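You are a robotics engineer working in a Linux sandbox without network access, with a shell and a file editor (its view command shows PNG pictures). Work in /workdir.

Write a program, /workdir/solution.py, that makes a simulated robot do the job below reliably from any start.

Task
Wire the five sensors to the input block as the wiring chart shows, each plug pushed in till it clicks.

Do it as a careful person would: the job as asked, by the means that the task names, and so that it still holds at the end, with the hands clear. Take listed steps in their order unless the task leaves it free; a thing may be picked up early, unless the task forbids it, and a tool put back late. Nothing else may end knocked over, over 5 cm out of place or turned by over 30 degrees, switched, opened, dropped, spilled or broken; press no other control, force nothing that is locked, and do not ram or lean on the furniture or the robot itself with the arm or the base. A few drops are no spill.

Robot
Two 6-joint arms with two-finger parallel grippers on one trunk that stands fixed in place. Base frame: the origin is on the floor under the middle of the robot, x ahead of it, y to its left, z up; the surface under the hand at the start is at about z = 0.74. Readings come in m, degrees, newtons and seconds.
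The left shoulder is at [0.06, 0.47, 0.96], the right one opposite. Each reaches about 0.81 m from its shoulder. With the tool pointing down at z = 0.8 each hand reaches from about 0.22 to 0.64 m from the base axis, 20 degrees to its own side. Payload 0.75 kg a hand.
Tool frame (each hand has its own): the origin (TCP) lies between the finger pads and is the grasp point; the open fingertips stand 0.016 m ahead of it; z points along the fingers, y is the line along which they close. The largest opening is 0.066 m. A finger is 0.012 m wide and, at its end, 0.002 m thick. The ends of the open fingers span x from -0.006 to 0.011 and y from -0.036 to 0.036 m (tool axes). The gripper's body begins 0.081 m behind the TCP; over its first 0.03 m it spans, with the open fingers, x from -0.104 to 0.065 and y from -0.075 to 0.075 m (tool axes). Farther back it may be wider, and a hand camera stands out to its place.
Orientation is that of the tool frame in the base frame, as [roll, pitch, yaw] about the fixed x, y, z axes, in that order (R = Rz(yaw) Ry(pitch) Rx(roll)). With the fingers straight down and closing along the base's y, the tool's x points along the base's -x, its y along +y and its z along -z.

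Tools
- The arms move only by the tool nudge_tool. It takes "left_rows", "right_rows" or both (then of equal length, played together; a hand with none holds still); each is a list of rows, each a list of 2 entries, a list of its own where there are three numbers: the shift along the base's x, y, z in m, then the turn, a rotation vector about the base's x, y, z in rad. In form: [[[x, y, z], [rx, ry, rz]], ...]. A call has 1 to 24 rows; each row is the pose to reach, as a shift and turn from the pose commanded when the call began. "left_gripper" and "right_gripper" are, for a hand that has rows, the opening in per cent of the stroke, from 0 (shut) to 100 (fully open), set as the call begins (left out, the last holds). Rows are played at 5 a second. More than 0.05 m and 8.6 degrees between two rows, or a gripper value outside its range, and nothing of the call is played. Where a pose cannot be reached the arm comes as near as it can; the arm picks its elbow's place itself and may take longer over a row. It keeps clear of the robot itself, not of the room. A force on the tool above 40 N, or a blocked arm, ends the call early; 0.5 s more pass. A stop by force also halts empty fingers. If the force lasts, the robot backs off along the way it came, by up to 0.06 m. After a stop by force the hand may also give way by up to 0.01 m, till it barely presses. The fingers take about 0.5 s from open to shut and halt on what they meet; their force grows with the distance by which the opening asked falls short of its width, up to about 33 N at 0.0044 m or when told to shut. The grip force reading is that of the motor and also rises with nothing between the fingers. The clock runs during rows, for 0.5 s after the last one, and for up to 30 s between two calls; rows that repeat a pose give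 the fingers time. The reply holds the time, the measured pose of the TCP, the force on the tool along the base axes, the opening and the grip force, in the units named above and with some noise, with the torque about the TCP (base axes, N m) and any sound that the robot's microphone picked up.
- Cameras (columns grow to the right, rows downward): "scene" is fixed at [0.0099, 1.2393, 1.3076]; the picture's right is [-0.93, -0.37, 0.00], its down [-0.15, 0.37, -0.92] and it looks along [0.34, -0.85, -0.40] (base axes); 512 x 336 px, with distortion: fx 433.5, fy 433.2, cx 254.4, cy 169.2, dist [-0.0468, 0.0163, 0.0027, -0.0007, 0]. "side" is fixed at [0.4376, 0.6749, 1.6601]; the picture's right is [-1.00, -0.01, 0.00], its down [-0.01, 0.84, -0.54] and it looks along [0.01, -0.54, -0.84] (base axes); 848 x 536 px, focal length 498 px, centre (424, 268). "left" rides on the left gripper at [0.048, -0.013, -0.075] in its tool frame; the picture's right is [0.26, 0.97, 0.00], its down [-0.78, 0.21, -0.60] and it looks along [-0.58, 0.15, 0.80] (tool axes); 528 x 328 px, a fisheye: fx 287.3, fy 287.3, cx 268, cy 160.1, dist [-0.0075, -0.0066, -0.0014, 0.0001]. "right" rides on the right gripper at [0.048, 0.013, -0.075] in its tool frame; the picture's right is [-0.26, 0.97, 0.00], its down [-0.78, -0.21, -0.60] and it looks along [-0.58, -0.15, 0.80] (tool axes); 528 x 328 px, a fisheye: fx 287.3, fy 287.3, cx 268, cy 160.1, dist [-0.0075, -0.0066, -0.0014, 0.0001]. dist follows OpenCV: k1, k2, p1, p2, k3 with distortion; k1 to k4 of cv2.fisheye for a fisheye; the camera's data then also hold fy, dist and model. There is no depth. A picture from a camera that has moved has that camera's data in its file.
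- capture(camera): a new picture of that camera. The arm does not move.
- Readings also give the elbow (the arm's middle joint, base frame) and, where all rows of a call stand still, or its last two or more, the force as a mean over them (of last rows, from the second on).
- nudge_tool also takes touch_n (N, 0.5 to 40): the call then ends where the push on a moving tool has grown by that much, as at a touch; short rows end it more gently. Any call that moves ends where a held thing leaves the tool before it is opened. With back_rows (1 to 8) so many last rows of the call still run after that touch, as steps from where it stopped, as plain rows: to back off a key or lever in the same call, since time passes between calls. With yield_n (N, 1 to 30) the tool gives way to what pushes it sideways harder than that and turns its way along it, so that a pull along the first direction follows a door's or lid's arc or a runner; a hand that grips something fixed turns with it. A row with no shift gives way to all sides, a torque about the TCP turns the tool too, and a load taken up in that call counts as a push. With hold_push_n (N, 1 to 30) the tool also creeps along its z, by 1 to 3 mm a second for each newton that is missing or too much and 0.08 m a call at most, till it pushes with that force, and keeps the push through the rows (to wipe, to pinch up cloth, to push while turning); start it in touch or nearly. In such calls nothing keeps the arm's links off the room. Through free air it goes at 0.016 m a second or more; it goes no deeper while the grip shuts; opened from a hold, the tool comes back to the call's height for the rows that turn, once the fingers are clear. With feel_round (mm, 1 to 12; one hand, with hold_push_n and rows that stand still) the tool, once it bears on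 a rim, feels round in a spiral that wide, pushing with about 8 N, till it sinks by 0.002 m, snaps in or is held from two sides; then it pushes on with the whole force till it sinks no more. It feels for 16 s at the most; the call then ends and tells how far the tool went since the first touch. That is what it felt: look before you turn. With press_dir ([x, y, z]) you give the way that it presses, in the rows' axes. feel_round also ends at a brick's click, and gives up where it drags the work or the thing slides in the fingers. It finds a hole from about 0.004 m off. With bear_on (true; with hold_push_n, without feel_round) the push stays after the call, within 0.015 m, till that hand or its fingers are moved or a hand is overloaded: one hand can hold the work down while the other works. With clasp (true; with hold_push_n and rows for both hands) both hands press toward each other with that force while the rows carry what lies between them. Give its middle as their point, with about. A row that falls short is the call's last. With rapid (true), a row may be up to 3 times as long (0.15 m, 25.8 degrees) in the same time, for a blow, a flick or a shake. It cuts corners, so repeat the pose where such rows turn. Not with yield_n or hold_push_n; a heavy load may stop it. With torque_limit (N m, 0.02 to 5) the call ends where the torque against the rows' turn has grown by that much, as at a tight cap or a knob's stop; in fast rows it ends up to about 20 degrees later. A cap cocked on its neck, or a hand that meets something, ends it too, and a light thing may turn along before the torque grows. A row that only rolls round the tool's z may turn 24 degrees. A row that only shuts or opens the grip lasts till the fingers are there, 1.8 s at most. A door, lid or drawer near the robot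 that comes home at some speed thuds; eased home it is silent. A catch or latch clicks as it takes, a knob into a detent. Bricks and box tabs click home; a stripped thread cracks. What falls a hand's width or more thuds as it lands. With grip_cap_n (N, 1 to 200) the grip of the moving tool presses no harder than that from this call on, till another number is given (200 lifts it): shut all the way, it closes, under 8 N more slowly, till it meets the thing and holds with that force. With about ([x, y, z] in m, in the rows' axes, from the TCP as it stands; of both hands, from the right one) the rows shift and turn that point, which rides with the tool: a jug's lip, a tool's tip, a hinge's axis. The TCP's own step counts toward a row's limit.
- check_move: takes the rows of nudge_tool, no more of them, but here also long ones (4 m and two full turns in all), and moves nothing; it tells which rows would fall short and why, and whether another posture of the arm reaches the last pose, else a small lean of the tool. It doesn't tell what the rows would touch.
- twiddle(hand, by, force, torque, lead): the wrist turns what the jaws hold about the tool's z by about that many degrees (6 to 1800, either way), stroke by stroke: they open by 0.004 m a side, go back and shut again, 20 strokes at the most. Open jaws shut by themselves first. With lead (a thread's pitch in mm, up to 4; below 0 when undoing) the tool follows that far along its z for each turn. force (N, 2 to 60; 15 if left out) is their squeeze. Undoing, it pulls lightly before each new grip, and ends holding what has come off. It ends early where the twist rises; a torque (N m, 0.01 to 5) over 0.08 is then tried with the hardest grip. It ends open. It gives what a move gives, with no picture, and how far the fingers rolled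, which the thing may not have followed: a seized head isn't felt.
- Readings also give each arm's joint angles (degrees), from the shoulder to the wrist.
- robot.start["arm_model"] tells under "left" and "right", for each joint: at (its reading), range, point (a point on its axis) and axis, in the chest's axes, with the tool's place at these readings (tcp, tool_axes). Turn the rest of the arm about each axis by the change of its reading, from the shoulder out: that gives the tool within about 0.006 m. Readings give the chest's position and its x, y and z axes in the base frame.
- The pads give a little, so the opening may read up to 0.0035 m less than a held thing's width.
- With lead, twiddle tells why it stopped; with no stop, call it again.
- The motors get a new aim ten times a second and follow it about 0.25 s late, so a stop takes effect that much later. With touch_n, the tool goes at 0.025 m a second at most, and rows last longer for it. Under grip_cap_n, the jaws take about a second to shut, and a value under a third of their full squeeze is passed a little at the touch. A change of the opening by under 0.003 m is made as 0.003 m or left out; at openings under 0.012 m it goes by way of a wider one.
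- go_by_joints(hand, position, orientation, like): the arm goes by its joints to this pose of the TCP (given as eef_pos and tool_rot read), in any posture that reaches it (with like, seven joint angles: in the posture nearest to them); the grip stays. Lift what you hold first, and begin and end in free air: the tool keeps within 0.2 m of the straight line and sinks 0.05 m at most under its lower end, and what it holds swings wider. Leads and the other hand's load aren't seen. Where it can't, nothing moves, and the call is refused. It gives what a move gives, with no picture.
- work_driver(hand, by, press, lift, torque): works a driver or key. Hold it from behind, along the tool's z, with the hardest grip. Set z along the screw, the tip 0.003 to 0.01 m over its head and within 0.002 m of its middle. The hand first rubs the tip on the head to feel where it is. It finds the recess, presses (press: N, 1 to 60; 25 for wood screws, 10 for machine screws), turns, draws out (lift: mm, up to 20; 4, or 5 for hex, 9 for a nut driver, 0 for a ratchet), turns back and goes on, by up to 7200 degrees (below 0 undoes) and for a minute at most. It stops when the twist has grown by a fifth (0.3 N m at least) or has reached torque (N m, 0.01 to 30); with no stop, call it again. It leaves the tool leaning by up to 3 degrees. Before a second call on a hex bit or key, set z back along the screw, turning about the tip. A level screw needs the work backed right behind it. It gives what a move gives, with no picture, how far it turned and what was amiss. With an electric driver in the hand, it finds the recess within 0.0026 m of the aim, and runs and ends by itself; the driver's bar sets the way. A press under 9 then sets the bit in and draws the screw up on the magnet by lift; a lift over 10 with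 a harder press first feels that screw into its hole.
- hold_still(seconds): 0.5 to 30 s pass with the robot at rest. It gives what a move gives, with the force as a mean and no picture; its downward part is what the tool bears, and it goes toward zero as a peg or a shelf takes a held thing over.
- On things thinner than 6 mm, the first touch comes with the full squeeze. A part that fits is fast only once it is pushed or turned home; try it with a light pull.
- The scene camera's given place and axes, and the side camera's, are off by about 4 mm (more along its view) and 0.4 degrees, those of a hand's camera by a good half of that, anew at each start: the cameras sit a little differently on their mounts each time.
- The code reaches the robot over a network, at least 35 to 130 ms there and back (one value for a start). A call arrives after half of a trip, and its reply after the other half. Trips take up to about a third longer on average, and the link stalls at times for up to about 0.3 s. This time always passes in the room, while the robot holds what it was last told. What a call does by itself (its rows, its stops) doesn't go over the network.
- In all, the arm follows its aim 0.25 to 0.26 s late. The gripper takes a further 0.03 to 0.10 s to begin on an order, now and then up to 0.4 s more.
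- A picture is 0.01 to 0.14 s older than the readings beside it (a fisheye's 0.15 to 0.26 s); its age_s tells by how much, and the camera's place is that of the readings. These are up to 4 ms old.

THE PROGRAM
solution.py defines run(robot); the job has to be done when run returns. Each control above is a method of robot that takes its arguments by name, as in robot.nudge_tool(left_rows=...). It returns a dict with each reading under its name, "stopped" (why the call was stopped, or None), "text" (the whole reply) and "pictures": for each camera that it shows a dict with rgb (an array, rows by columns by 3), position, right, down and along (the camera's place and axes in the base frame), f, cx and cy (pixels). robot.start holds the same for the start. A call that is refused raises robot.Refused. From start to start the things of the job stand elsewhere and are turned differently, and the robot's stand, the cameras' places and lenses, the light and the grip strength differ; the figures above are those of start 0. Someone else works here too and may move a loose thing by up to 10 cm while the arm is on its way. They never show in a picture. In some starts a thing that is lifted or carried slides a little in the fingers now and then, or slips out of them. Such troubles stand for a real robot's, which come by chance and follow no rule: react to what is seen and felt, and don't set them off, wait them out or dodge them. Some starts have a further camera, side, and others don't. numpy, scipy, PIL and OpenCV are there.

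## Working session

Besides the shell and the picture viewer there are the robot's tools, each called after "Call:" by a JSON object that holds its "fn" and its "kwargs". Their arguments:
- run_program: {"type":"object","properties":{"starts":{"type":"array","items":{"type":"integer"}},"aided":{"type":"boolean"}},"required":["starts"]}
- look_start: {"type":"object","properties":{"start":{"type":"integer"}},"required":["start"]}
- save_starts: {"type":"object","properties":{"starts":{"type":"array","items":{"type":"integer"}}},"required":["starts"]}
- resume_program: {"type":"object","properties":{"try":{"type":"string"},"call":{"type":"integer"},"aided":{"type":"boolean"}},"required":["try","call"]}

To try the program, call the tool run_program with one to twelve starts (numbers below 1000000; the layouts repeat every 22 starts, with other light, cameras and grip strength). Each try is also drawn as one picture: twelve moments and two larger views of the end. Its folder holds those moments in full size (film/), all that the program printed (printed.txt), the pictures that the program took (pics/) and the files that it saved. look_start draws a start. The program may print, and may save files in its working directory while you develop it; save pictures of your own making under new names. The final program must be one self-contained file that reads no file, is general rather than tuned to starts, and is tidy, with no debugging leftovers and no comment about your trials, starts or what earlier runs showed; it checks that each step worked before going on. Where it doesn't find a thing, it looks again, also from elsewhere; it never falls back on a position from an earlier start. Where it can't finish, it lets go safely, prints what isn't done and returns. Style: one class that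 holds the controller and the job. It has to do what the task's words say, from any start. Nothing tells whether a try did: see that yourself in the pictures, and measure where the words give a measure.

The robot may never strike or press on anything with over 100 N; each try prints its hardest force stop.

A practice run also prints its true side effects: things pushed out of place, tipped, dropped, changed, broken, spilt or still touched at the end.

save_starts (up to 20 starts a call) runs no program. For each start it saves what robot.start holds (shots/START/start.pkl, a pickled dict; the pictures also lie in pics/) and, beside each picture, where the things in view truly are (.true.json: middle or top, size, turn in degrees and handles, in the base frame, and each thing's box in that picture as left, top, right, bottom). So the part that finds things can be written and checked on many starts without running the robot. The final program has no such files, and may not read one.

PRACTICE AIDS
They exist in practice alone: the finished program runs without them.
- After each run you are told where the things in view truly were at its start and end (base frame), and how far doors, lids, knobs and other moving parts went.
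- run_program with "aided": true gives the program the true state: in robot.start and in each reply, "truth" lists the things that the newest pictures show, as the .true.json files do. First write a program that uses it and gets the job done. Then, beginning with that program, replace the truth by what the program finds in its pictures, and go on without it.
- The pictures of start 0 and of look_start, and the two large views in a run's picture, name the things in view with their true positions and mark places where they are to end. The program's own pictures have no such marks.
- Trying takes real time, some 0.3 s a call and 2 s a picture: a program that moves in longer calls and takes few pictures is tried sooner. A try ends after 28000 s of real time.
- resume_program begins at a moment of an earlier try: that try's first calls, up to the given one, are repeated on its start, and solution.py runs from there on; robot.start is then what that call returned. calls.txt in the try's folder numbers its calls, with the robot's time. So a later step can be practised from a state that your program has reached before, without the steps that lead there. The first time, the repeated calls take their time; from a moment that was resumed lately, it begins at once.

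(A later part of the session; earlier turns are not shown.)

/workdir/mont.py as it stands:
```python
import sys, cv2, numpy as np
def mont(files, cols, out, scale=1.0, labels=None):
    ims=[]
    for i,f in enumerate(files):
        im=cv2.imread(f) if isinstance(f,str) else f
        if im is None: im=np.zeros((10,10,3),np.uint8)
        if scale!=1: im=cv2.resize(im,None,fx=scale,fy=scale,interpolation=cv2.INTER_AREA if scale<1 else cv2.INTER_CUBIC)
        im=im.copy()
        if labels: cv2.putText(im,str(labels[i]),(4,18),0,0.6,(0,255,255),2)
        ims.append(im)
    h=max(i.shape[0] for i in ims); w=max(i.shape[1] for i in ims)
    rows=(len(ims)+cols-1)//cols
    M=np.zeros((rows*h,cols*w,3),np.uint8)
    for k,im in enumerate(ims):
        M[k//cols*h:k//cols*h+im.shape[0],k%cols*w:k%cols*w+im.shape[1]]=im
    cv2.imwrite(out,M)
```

View /workdir/v/a.png

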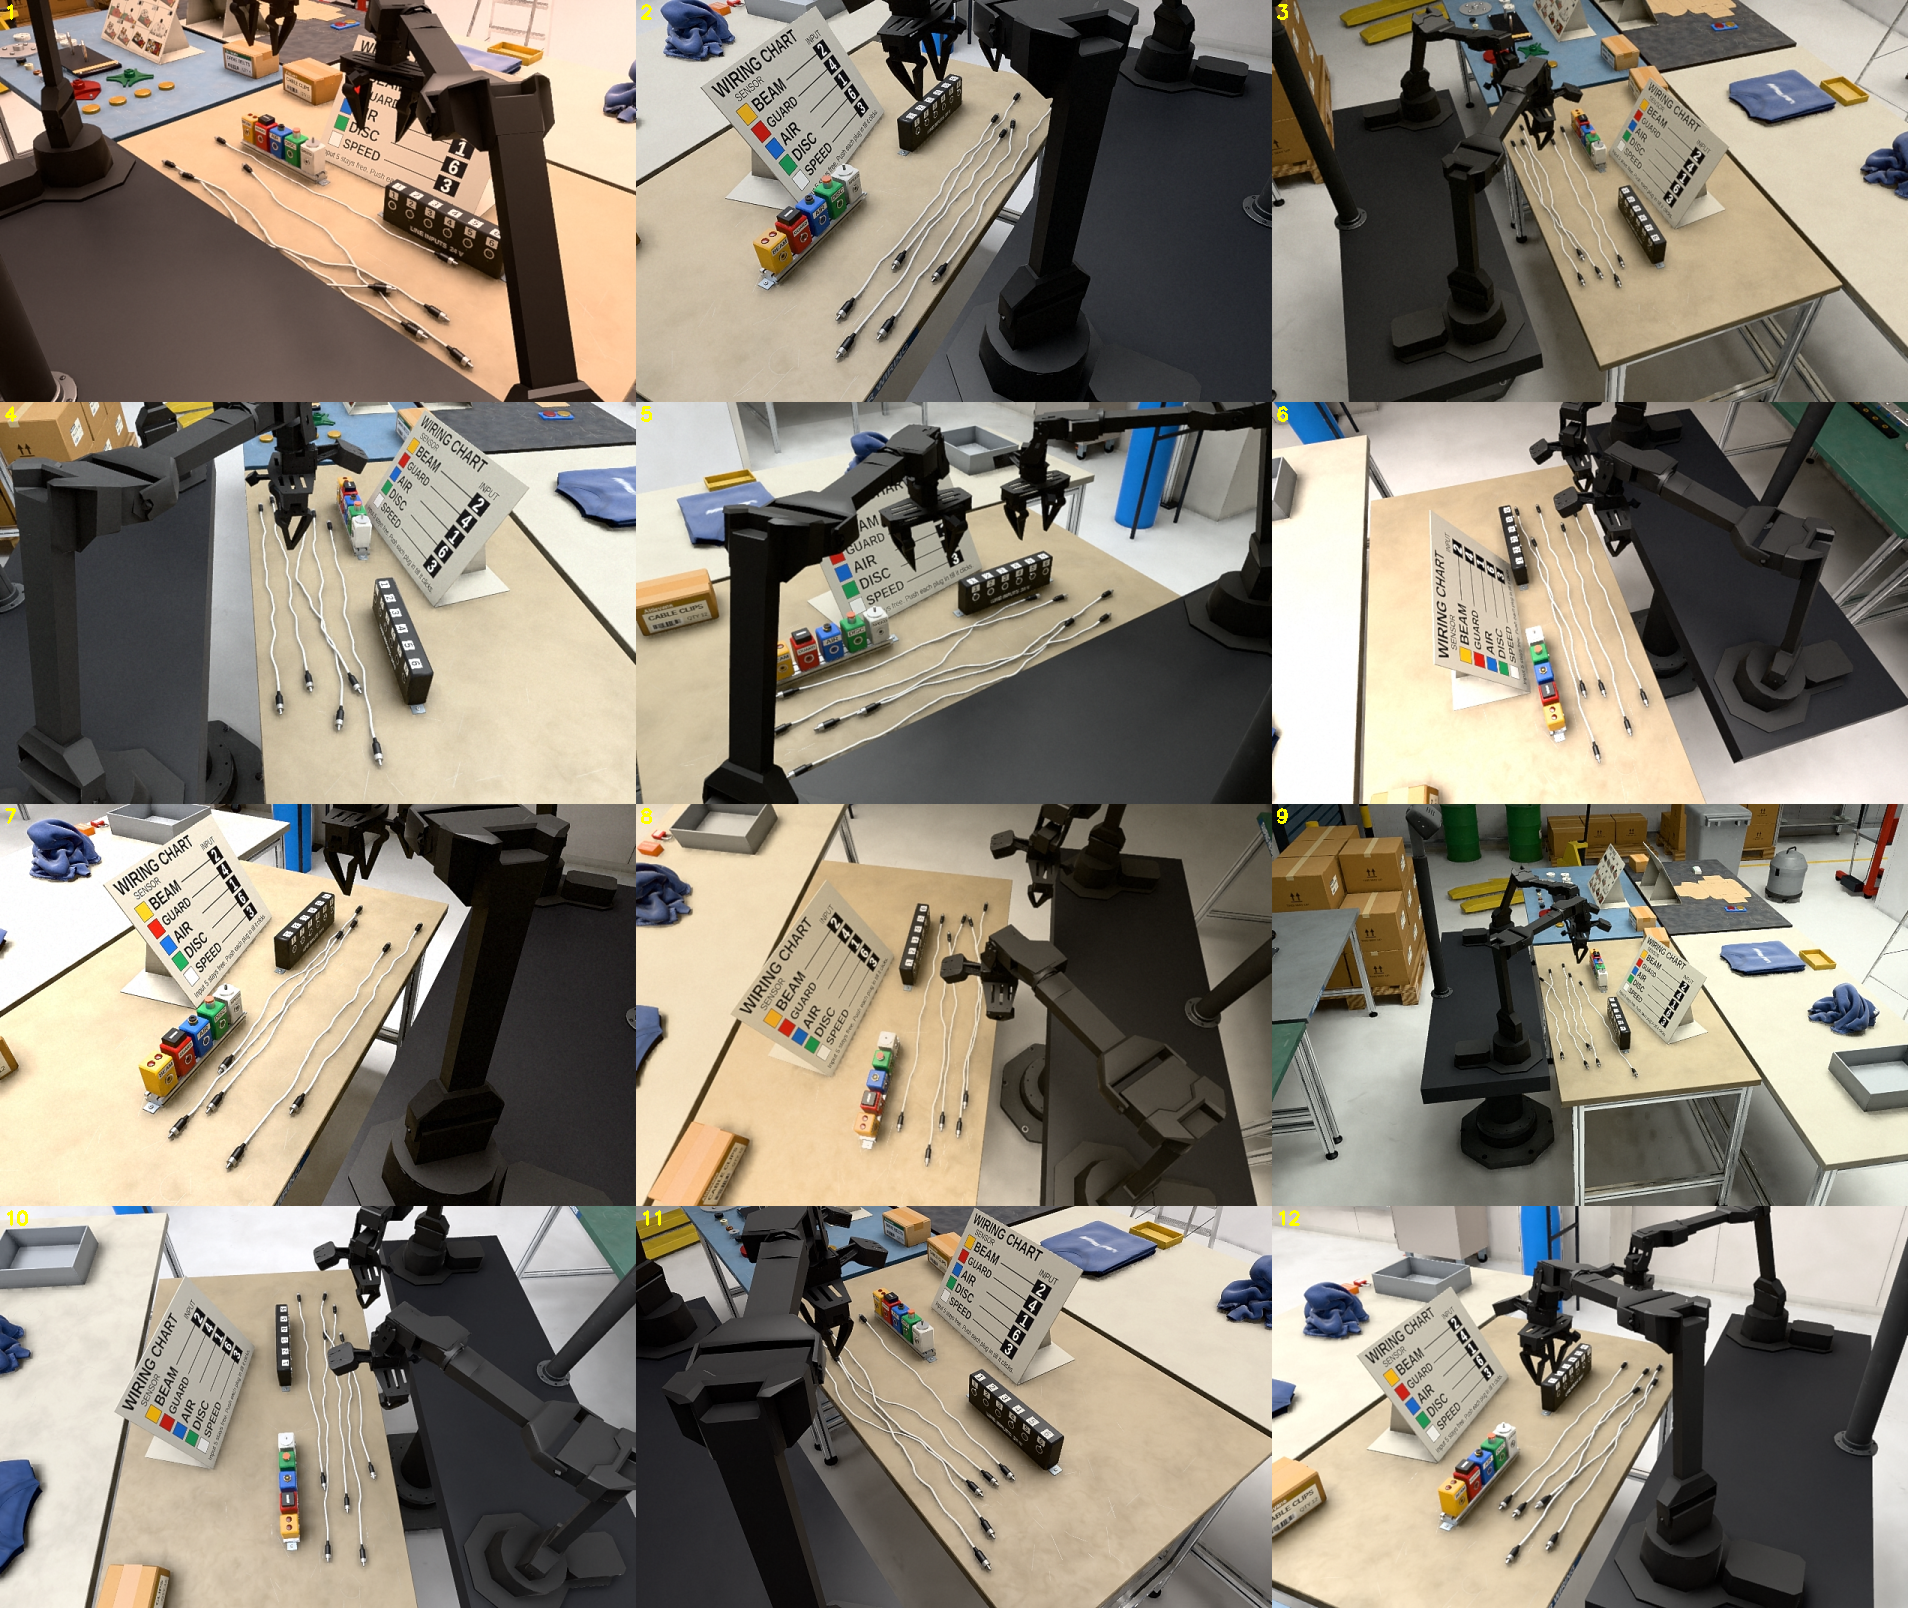

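View /workdir/v/b.png

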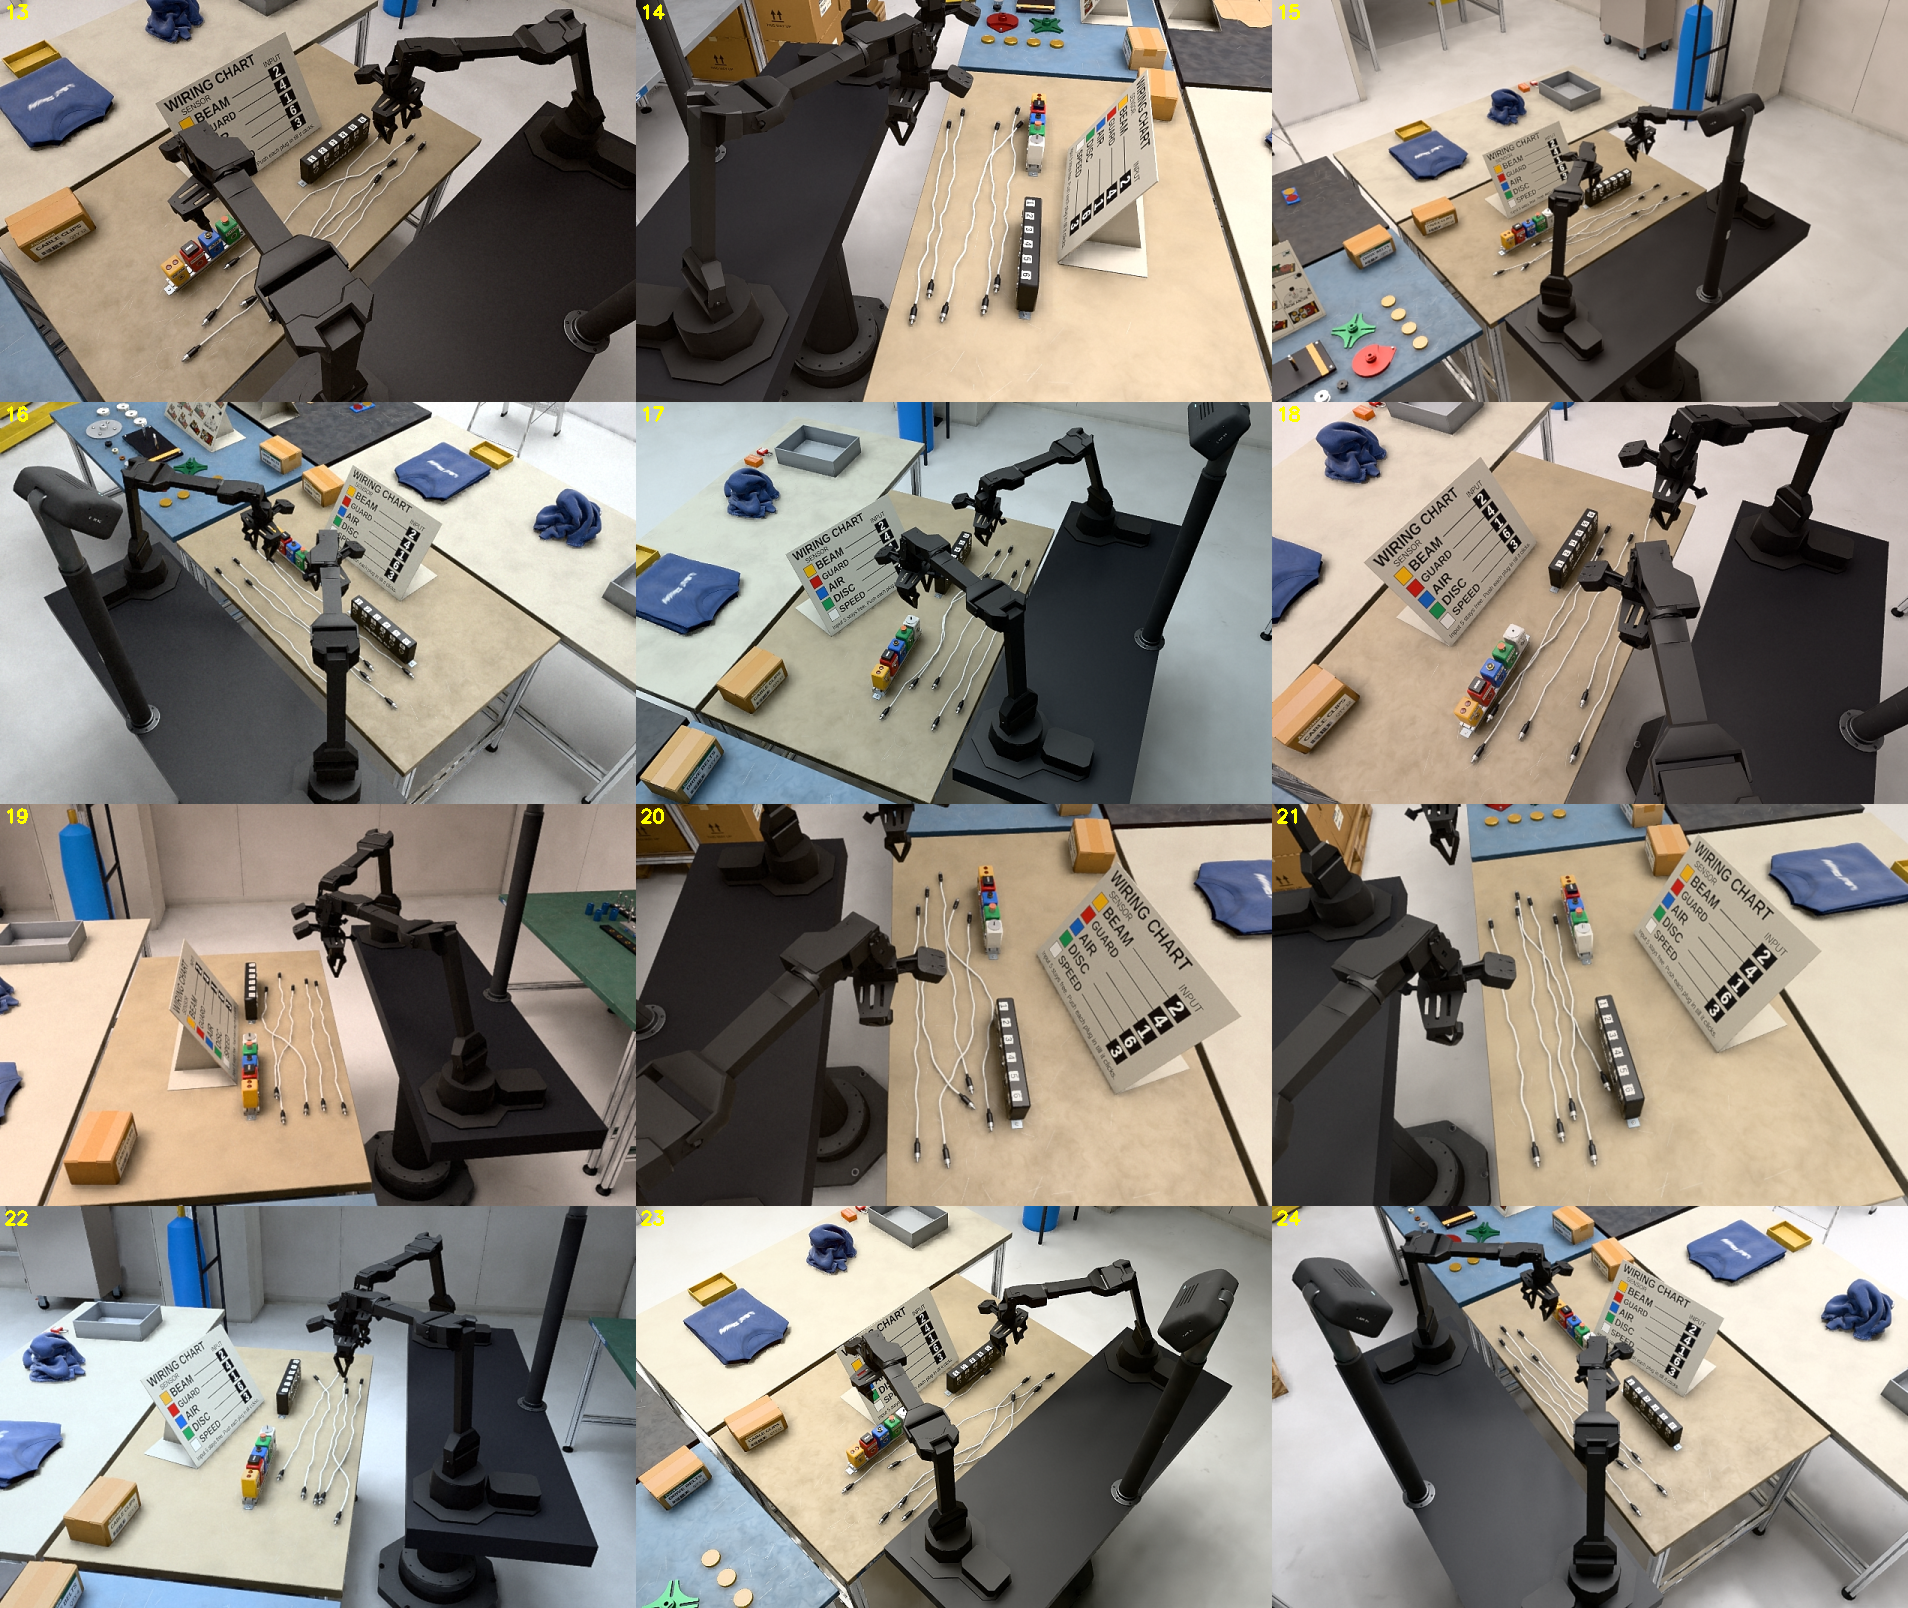

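```bash
cd /workdir; python3 -c "
from mont import *
fs=[];lb=[]
for i in range(0,6):
    for c in ['left','right','scene']:
        fs.append(f'shots/{i}/pics/000_{c}.png'); lb.append(f'{i} {c}')
mont(fs,3,'v/a.png',1.0,lb)
"
python3 - <<'E'
import pickle, json, numpy as np
for i in range(40):
    d=pickle.load(open(f'/workdir/shots/{i}/start.pkl','rb'))
    print(i, list(d['pictures']), d['left_eef_pos'], d['right_eef_pos'], d['chest position'], d['pictures']['left']['rgb'].shape, d['pictures']['left']['f'], d['pictures']['right']['f'], d['pictures']['scene']['position'])
E
```

```text
0 ['scene', 'right', 'left', 'side'] [0.3475, 0.2324, 1.071] [0.3444, -0.0752, 1.0181] [-0.0001, -0.0, 0.9599] (328, 528, 3) 287.3 287.3 [0.0099 1.2393 1.3076]
1 ['scene', 'right', 'left', 'side'] [0.3503, 0.2278, 1.0856] [0.3504, -0.0345, 1.0146] [-0.0001, -0.0001, 0.96] (328, 528, 3) 287.3 287.3 [-0.0151  0.9359  1.2989]
2 ['scene', 'right', 'left', 'side'] [0.3363, 0.2473, 1.071] [0.3458, -0.0635, 0.9848] [-0.0, 0.0001, 0.96] (328, 528, 3) 287.3 287.3 [ 0.3479 -0.7934  1.2752]
3 ['scene', 'right', 'left', 'side'] [0.2831, 0.0518, 1.0624] [0.3114, -0.1671, 1.1067] [-0.0002, 0.0001, 0.9601] (328, 528, 3) 287.3 287.3 [ 0.0395 -0.7848  1.2625]
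4 ['scene', 'right', 'left', 'side'] [0.314, 0.1634, 1.0946] [0.334, -0.1113, 1.0179] [-0.0, -0.0001, 0.96] (328, 528, 3) 287.3 287.3 [0.0094 0.8456 1.2855]
5 ['scene', 'right', 'left', 'side'] [0.3389, 0.097, 1.0235] [0.3776, -0.1763, 0.9866] [-0.0001, 0.0, 0.9599] (328, 528, 3) 287.3 287.3 [ 0.1476 -0.9102  1.076 ]
6 ['scene', 'right', 'left', 'side'] [0.3253, 0.1365, 1.0518] [0.3259, -0.1345, 0.9863] [0.0001, 0.0001, 0.96] (328, 528, 3) 287.3 287.3 [0.1215 1.0001 1.1225]
7 ['scene', 'right', 'left', 'side'] [0.2974, 0.1915, 1.0913] [0.2816, -0.0618, 1.0592] [0.0, 0.0003, 0.96] (328, 528, 3) 287.3 287.3 [ 0.0829 -0.7174  1.3136]
8 ['scene', 'right', 'left', 'side'] [0.3202, 0.1483, 1.0089] [0.2677, -0.1088, 1.0808] [0.0002, -0.0, 0.9598] (328, 528, 3) 287.3 287.3 [0.3375 0.9301 1.0967]
9 ['scene', 'right', 'left', 'side'] [0.3471, 0.0609, 1.0226] [0.3239, -0.2643, 1.0993] [-0.0, -0.0, 0.9599] (328, 528, 3) 287.3 287.3 [ 0.2476 -1.355   1.3288]
10 ['scene', 'right', 'left', 'side'] [0.3189, 0.1513, 1.0475] [0.3299, -0.1247, 1.0466] [-0.0001, -0.0001, 0.9599] (328, 528, 3) 287.3 287.3 [0.2144 0.9024 1.1063]
11 ['scene', 'right', 'left', 'side'] [0.3243, 0.1406, 1.0247] [0.2708, -0.0997, 1.0599] [-0.0001, 0.0001, 0.96] (328, 528, 3) 287.3 287.3 [0.1672 0.8388 1.1604]
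12 ['scene', 'right', 'left', 'side'] [0.397, 0.2743, 1.0249] [0.3362, -0.1035, 0.9856] [0.0, 0.0, 0.9599] (328, 528, 3) 287.3 287.3 [ 0.2466 -0.7455  1.2945]
13 ['scene', 'right', 'left', 'side'] [0.4218, 0.3949, 1.0379] [0.3496, -0.0435, 0.9846] [-0.0, -0.0, 0.9601] (328, 528, 3) 287.3 287.3 [0.0805 1.3198 1.433 ]
14 ['scene', 'right', 'left', 'side'] [0.3195, 0.1504, 1.0506] [0.3299, -0.1239, 1.0547] [-0.0001, 0.0, 0.9602] (328, 528, 3) 287.3 287.3 [0.2309 0.939  1.1307]
15 ['scene', 'right', 'left', 'side'] [0.3368, 0.1053, 1.0242] [0.3577, -0.2139, 1.043] [0.0001, 0.0, 0.96] (328, 528, 3) 287.3 287.3 [0.1097 0.8936 1.1999]
16 ['scene', 'right', 'left', 'side'] [0.3163, 0.1577, 1.0278] [0.3337, -0.1124, 1.0469] [0.0001, 0.0001, 0.96] (328, 528, 3) 287.3 287.3 [0.1287 0.9262 1.0933]
17 ['scene', 'right', 'left', 'side'] [0.4126, 0.2658, 1.0299] [0.339, -0.0948, 0.9854] [-0.0, 0.0, 0.9599] (328, 528, 3) 287.3 287.3 [0.158  1.3001 1.2011]
18 ['scene', 'right', 'left', 'side'] [0.276, 0.0856, 1.0558] [0.3136, -0.1626, 1.1059] [0.0, 0.0002, 0.9598] (328, 528, 3) 287.3 287.3 [-0.0937 -1.2028  1.3661]
19 ['scene', 'right', 'left', 'side'] [0.3389, 0.0985, 1.0193] [0.3281, -0.1273, 0.986] [-0.0001, -0.0, 0.96] (328, 528, 3) 287.3 287.3 [0.2084 0.8673 1.211 ]
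20 ['scene', 'right', 'left', 'side'] [0.3685, 0.2736, 1.0539] [0.3376, -0.1009, 1.0074] [-0.0001, 0.0, 0.9601] (328, 528, 3) 287.3 287.3 [-0.0082  0.8329  1.2661]
21 ['scene', 'right', 'left', 'side'] [0.374, 0.3111, 1.0753] [0.3471, -0.0561, 0.9851] [-0.0002, -0.0, 0.9602] (328, 528, 3) 287.3 287.3 [-0.01    0.8965  1.1028]
22 ['scene', 'right', 'left', 'side'] [0.3638, 0.205, 1.0287] [0.3392, -0.0946, 0.9854] [-0.0002, -0.0, 0.96] (328, 528, 3) 287.3 287.3 [-0.0198  0.8589  1.196 ]
23 ['scene', 'right', 'left', 'side'] [0.4238, 0.3617, 1.0797] [0.3398, -0.0903, 0.9857] [0.0001, -0.0002, 0.9599] (328, 528, 3) 287.3 287.3 [0.0738 0.9851 1.244 ]
24 ['scene', 'right', 'left', 'side'] [0.3461, 0.234, 1.0517] [0.3421, -0.0827, 0.9851] [-0.0001, 0.0, 0.9599] (328, 528, 3) 287.3 287.3 [ 0.2315 -0.834   1.0913]
25 ['scene', 'right', 'left', 'side'] [0.2827, 0.0543, 1.0635] [0.3681, -0.1966, 1.0273] [-0.0002, 0.0002, 0.96] (328, 528, 3) 287.3 287.3 [ 0.1551 -0.8585  1.1706]
26 ['scene', 'right', 'left', 'side'] [0.3635, 0.2061, 1.0096] [0.3406, -0.0875, 0.9853] [0.0001, 0.0, 0.96] (328, 528, 3) 287.3 287.3 [-0.0283 -1.1209  1.3221]
27 ['scene', 'right', 'left', 'side'] [0.2789, 0.0741, 1.0682] [0.3545, -0.2209, 1.0304] [0.0002, 0.0001, 0.9601] (328, 528, 3) 287.3 287.3 [-0.0254 -1.1646  1.3619]
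28 ['scene', 'right', 'left', 'side'] [0.3235, 0.1412, 1.0068] [0.3249, -0.1375, 1.0565] [-0.0, 0.0, 0.9598] (328, 528, 3) 287.3 287.3 [0.1838 1.0135 1.1093]
29 ['scene', 'right', 'left', 'side'] [0.3314, 0.2548, 1.1135] [0.3499, -0.0446, 1.0125] [-0.0001, -0.0, 0.96] (328, 528, 3) 287.3 287.3 [0.0611 0.9656 1.0879]
30 ['scene', 'right', 'left', 'side'] [0.3744, 0.1826, 0.9863] [0.3301, -0.1234, 1.0468] [-0.0001, -0.0001, 0.9601] (328, 528, 3) 287.3 287.3 [ 0.0652 -0.7715  1.2125]
31 ['scene', 'right', 'left', 'side'] [0.2785, 0.0768, 1.0502] [0.3526, -0.2244, 1.0363] [-0.0001, -0.0, 0.96] (328, 528, 3) 287.3 287.3 [ 0.2937 -1.0417  1.1549]
32 ['scene', 'right', 'left', 'side'] [0.3195, 0.1504, 1.0085] [0.3123, -0.1644, 1.0458] [-0.0001, -0.0001, 0.96] (328, 528, 3) 287.3 287.3 [0.3326 1.224  1.3248]
33 ['scene', 'right', 'left', 'side'] [0.3409, 0.091, 1.0081] [0.3161, -0.1573, 1.0429] [0.0001, 0.0001, 0.9602] (328, 528, 3) 287.3 287.3 [0.3397 0.8853 1.0898]
34 ['scene', 'right', 'left', 'side'] [0.392, 0.3159, 1.0968] [0.2781, -0.0762, 1.05] [-0.0, -0.0, 0.96] (328, 528, 3) 287.3 287.3 [0.1232 0.9615 1.0844]
35 ['scene', 'right', 'left', 'side'] [0.3293, 0.2578, 1.1166] [0.3508, -0.0364, 1.0155] [0.0002, 0.0, 0.96] (328, 528, 3) 287.3 287.3 [-0.0159  0.993   1.1673]
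36 ['scene', 'right', 'left', 'side'] [0.3579, 0.2148, 1.0635] [0.3243, -0.1391, 1.0569] [-0.0001, 0.0, 0.9601] (328, 528, 3) 287.3 287.3 [0.081  0.8939 1.1492]
37 ['scene', 'right', 'left', 'side'] [0.3298, 0.1259, 1.0116] [0.3906, -0.2259, 1.0102] [-0.0, -0.0001, 0.96] (328, 528, 3) 287.3 287.3 [ 0.133  -0.9349  1.1146]
38 ['scene', 'right', 'left', 'side'] [0.3624, 0.2075, 1.0391] [0.2797, -0.0706, 1.073] [-0.0001, -0.0, 0.96] (328, 528, 3) 287.3 287.3 [ 0.2392 -0.8038  1.2589]
39 ['scene', 'right', 'left', 'side'] [0.296, 0.1933, 1.1118] [0.3355, -0.1081, 1.0264] [-0.0, 0.0, 0.96] (328, 528, 3) 287.3 287.3 [0.1748 0.9101 1.2747]
```

View /workdir/v/a.png

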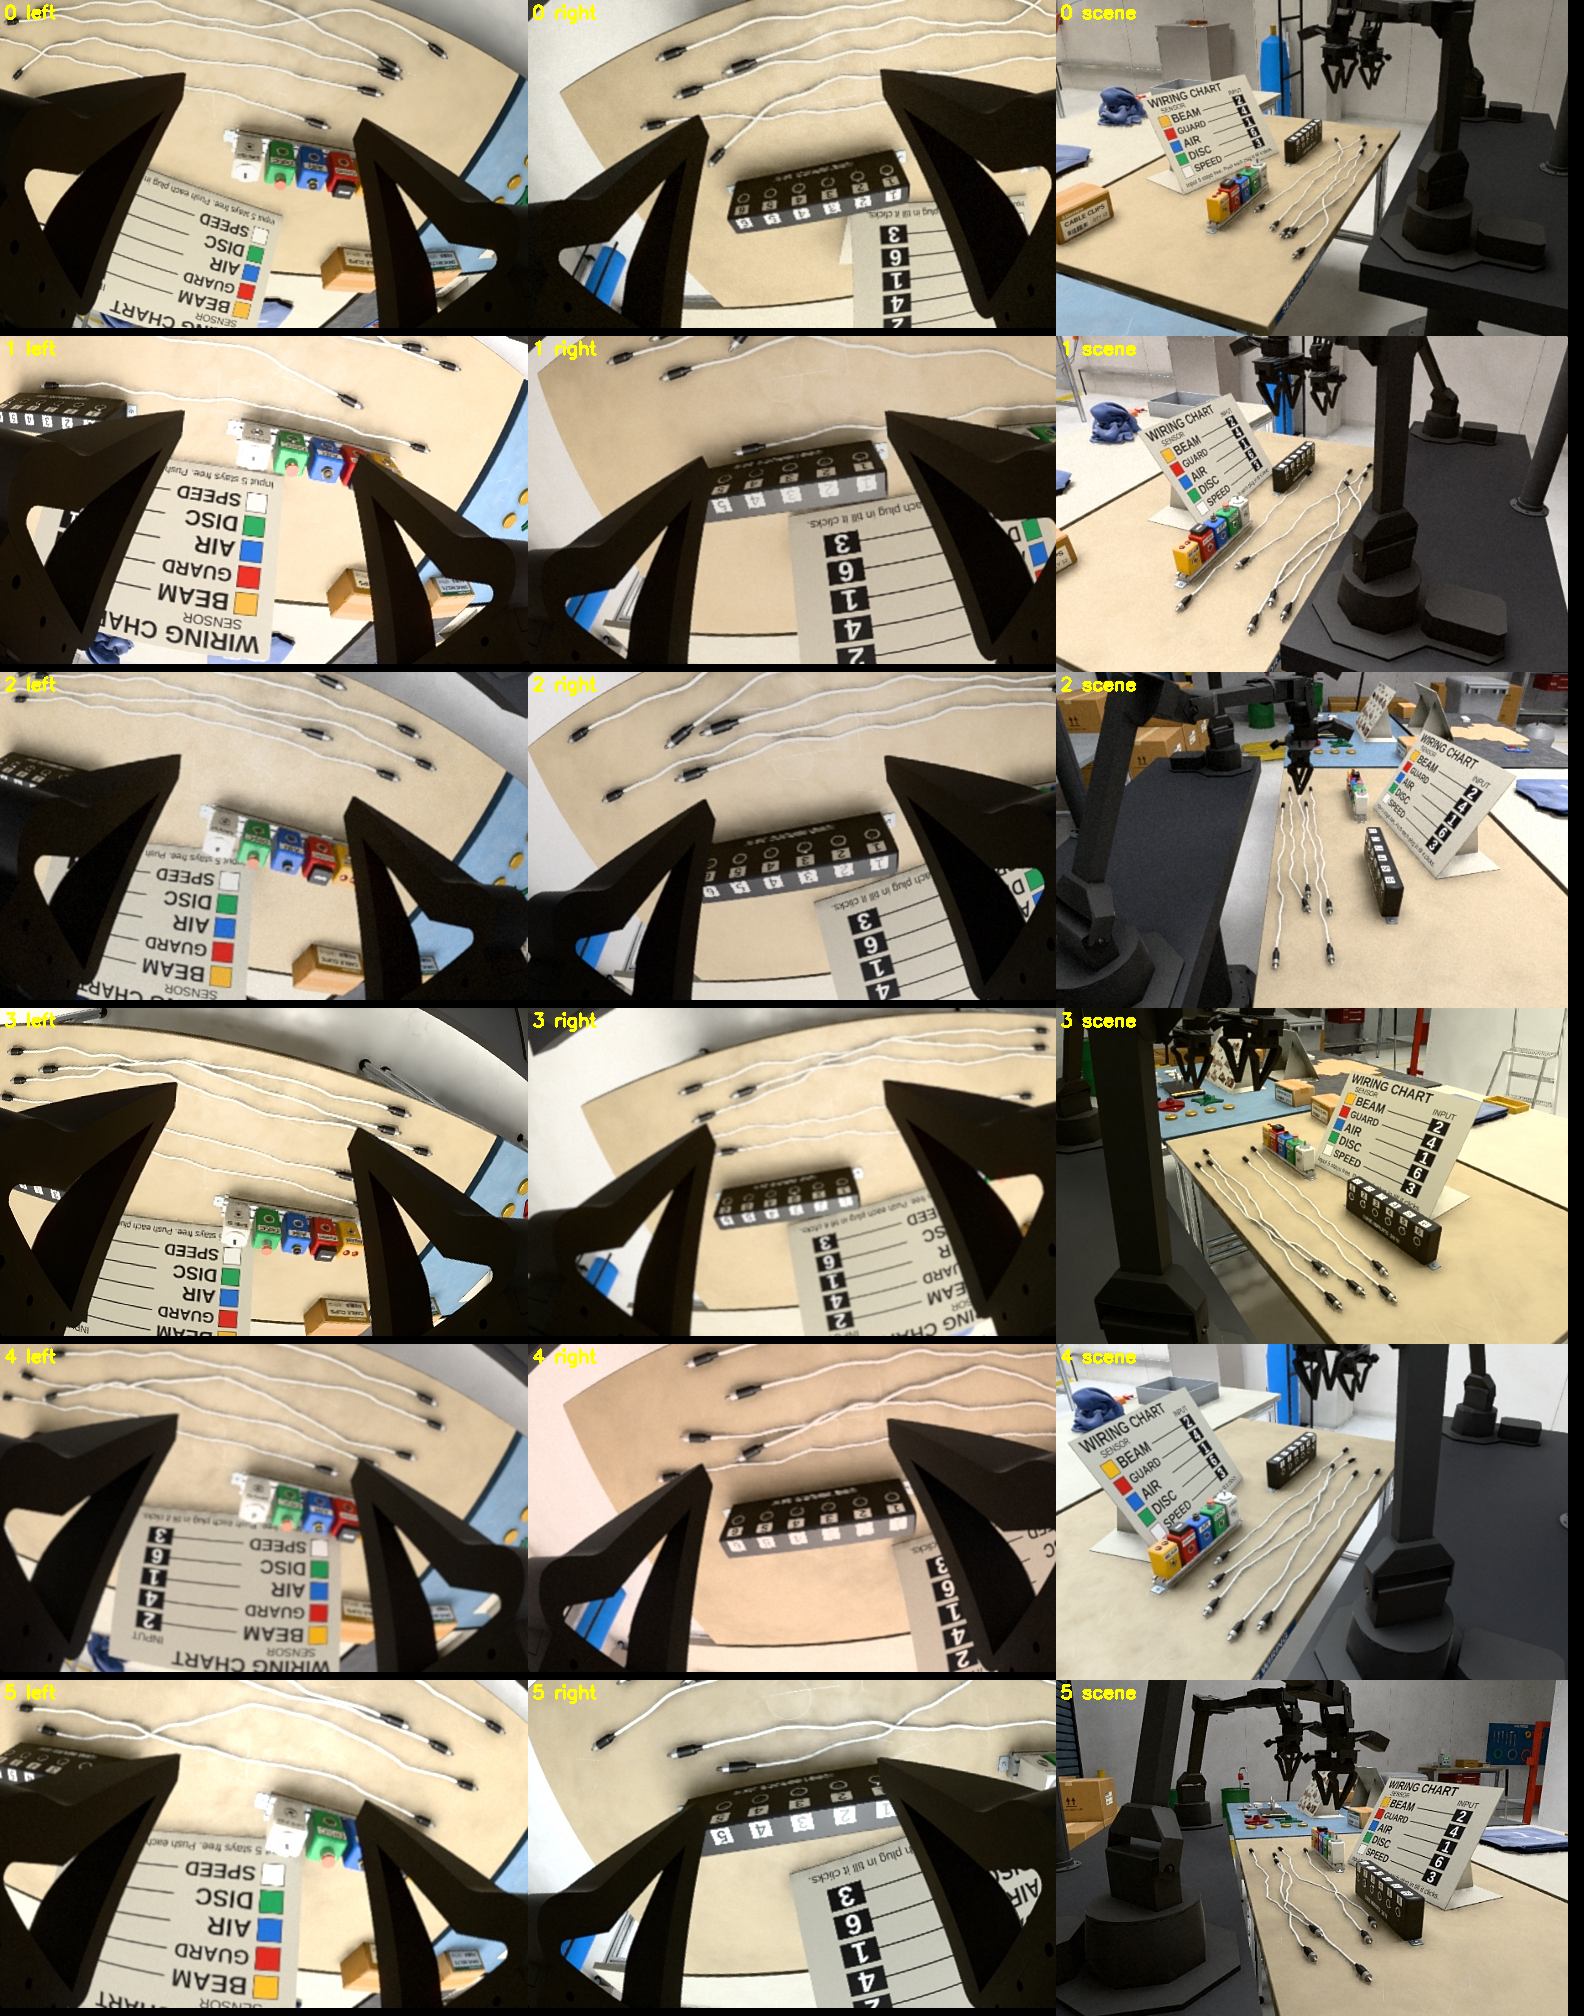

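```bash
cd /workdir; cat > solution.py <<'E'
import numpy as np, time, os, pickle
from scipy.spatial.transform import Rotation as Rot
def run(robot):
    print(os.getcwd(), os.listdir('.'), os.path.exists('/workdir/mont.py'), [a for a in dir(robot) if not a.startswith('__')])
    st=robot.start
    print(st.keys())
    cmd={h:[np.array(st[h+'_eef_pos']),Rot.from_euler('xyz',st[h+'_tool_rot'],degrees=True)] for h in ('left','right')}
    def go(t,**kw):
        n=1
        for h,(p,R) in t.items():
            n=max(n,int(np.ceil(np.linalg.norm(p-cmd[h][0])/0.04)),int(np.ceil((R*cmd[h][1].inv()).magnitude()/0.13)))
        a={}
        for h,(p,R) in t.items():
            d=p-cmd[h][0]; w=(R*cmd[h][1].inv()).as_rotvec()
            rows=[[list(d*k/n),list(w*k/n)] for k in range(1,n+1)]
            a[h+'_rows']=rows+[rows[-1]]
            cmd[h]=[np.array(p),R]
        t0=time.time()
        r=robot.nudge_tool(**a,**kw)
        print('CALL',time.time()-t0,list(r['pictures']),{h:t[h][0] for h in t}); print(r['text'])
        return r
    D=Rot.from_euler('xyz',[180,0,180],degrees=True)
    A=np.array
    r=go({'left':(A([0.36,0.30,0.95]),D),'right':(A([0.36,-0.15,0.95]),D)})
    print(r.keys()); print(r.get('truth'))
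    t0=time.time(); c=robot.capture(camera='left'); print(time.time()-t0, c.keys(), c['text'])
    c=robot.capture(camera='right')
    for p,q in [([0.45,0.33,0.86],[0.45,-0.12,0.86]),([0.50,0.33,0.81],[0.50,-0.12,0.81]),([0.53,0.33,0.79],[0.53,-0.12,0.79]),([0.449,0.40,0.80],[0.399,-0.23,0.80])]:
        r=go({'left':(A(p),D),'right':(A(q),D)})
        c=robot.capture(camera='left'); c=robot.capture(camera='right')
    r=go({'left':(A([0.36,0.30,0.95]),D),'right':(A([0.36,-0.15,0.95]),D)},left_gripper=20,right_gripper=0)
    c=robot.capture(camera='left'); c=robot.capture(camera='right')
E
```

```text
(no output)
```

Call:
{"fn": "run_program", "kwargs": {"starts": [0], "aided": true}}

```text
start 0: the program ran to its end; ended at 10 s after 18 calls; force stops 0; side effects: none; picture: runs/003_start0/film.png
truly, at the start (base frame, m): sensor lead middle [0.353, 0.096, 0.744]; sensor plug middle [0.396, 0.426, 0.746], turned 170.0 degrees; sensor plug middle [0.34, -0.238, 0.746], turned -2.0 degrees; sensor lead middle [0.368, 0.173, 0.743]; sensor plug middle [0.346, 0.498, 0.747], turned -11.0 degrees; sensor plug middle [0.387, -0.158, 0.747], turned -176.0 degrees; sensor lead middle [0.484, 0.014, 0.743]; sensor plug middle [0.526, 0.346, 0.747], turned 175.0 degrees; sensor plug middle [0.429, -0.316, 0.747], turned 172.0 degrees; sensor lead middle [0.405, 0.098, 0.743]; sensor plug middle [0.411, 0.432, 0.747], turned 178.0 degrees; sensor plug middle [0.399, -0.237, 0.747], turned -3.0 degrees; sensor lead middle [0.453, 0.078, 0.744]; sensor plug middle [0.449, 0.412, 0.746], turned 2.0 degrees; sensor plug middle [0.51, -0.242, 0.747], turned -145.0 degrees
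truly, at the end (base frame, m): sensor lead middle [0.353, 0.096, 0.744]; sensor plug middle [0.396, 0.426, 0.746], turned 170.0 degrees; sensor plug middle [0.34, -0.238, 0.746], turned -2.0 degrees; sensor lead middle [0.368, 0.173, 0.743]; sensor plug middle [0.346, 0.498, 0.747], turned -11.0 degrees; sensor plug middle [0.387, -0.158, 0.747], turned -176.0 degrees; sensor lead middle [0.484, 0.014, 0.743]; sensor plug middle [0.526, 0.346, 0.747], turned 175.0 degrees; sensor plug middle [0.429, -0.316, 0.747], turned 172.0 degrees; sensor lead middle [0.405, 0.098, 0.743]; sensor plug middle [0.411, 0.432, 0.747], turned 178.0 degrees; sensor plug middle [0.399, -0.237, 0.747], turned -3.0 degrees; sensor lead middle [0.453, 0.078, 0.744]; sensor plug middle [0.449, 0.412, 0.746], turned 2.0 degrees; sensor plug middle [0.51, -0.242, 0.747], turned -145.0 degrees
eft_finger_gap: 0.066
left_grip_force: 0.1
left_joint angles: [16.4, 38.7, 0.0, 85.1, 0.5, 56.1, 16.2]
left_elbow: [0.2852, 0.404, 1.1572]
right_eef_pos: [0.527, -0.1255, 0.7903]
right_tool_rot: [179.9, -0.1, 179.8]
right_ft_force: [-12.2, -9.2, 1.0]
right_moment: [0.07, -0.21, 0.0]
right_finger_gap: 0.066
right_grip_force: 0.0
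right_joint angles: [36.4, 59.6, 0.0, 44.0, 0.2, 76.4, 36.5]
right_elbow: [0.2929, -0.2989, 1.061]
left joints allow a turn about the tool's z of: [190.0, -160.0]
right joints allow a turn about the tool's z of: [130.0, -210.0]
chest position: [-0.0001, -0.0, 0.9599]
chest axes: [[1.0, 0.0, 0.0], [0.0, 1.0, 0.0], [0.0, 0.0, 1.0]]
CALL 0.8579952716827393 [] {'left': array([0.449, 0.4  , 0.8  ]), 'right': array([ 0.399, -0.23 ,  0.8  ])}
time: 7.9
left_eef_pos: [0.4456, 0.3992, 0.7968]
left_tool_rot: [-179.7, -1.0, -180.0]
left_ft_force: [7.4, -1.6, -3.6]
left_moment: [0.1, 0.15, -0.05]
left_finger_gap: 0.066
left_grip_force: 0.0
left_joint angles: [10.1, 25.1, 0.0, 109.4, 0.7, 46.5, 9.6]
left_elbow: [0.2379, 0.4381, 1.207]
right_eef_pos: [0.3935, -0.232, 0.797]
right_tool_rot: [-179.7, -0.8, 180.0]
right_ft_force: [6.2, 4.5, -2.7]
right_moment: [-0.2, 0.18, 0.04]
right_finger_gap: 0.066
right_grip_force: 0.0
right_joint angles: [35.4, 27.4, 0.0, 104.9, 0.3, 48.5, 35.2]
right_elbow: [0.2159, -0.3589, 1.199]
left joints allow a turn about the tool's z of: [180.0, -160.0]
right joints allow a turn about the tool's z of: [140.0, -210.0]
chest position: [-0.0001, -0.0, 0.9599]
chest axes: [[1.0, 0.0, 0.0], [0.0, 1.0, 0.0], [0.0, 0.0, 1.0]]
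CALL 0.9360439777374268 [] {'left': array([0.36, 0.3 , 0.95]), 'right': array([ 0.36, -0.15,  0.95])}
time: 10.1
left_eef_pos: [0.3568, 0.3052, 0.9433]
left_tool_rot: [179.9, -0.9, 180.0]
left_ft_force: [2.1, -0.3, -4.6]
left_moment: [-0.15, -0.11, 0.0]
left_finger_gap: 0.013
left_grip_force: 0.0
left_joint angles: [28.8, 1.2, 0.0, 111.5, 0.4, 68.2, 28.6]
left_elbow: [0.1176, 0.438, 1.259]
right_eef_pos: [0.3588, -0.1524, 0.9424]
right_tool_rot: [-179.2, -1.0, 179.8]
right_ft_force: [0.7, 0.3, -4.4]
right_moment: [0.23, -0.1, -0.02]
right_finger_gap: 0.0
right_grip_force: 26.0
right_joint angles: [46.7, 18.6, 0.0, 87.5, 0.2, 75.2, 46.7]
right_elbow: [0.1639, -0.3591, 1.225]
left joints allow a turn about the tool's z of: [200.0, -140.0]
right joints allow a turn about the tool's z of: [120.0, -220.0]
chest position: [-0.0001, -0.0, 0.9599]
chest axes: [[1.0, 0.0, 0.0], [0.0, 1.0, 0.0], [0.0, 0.0, 1.0]]
```

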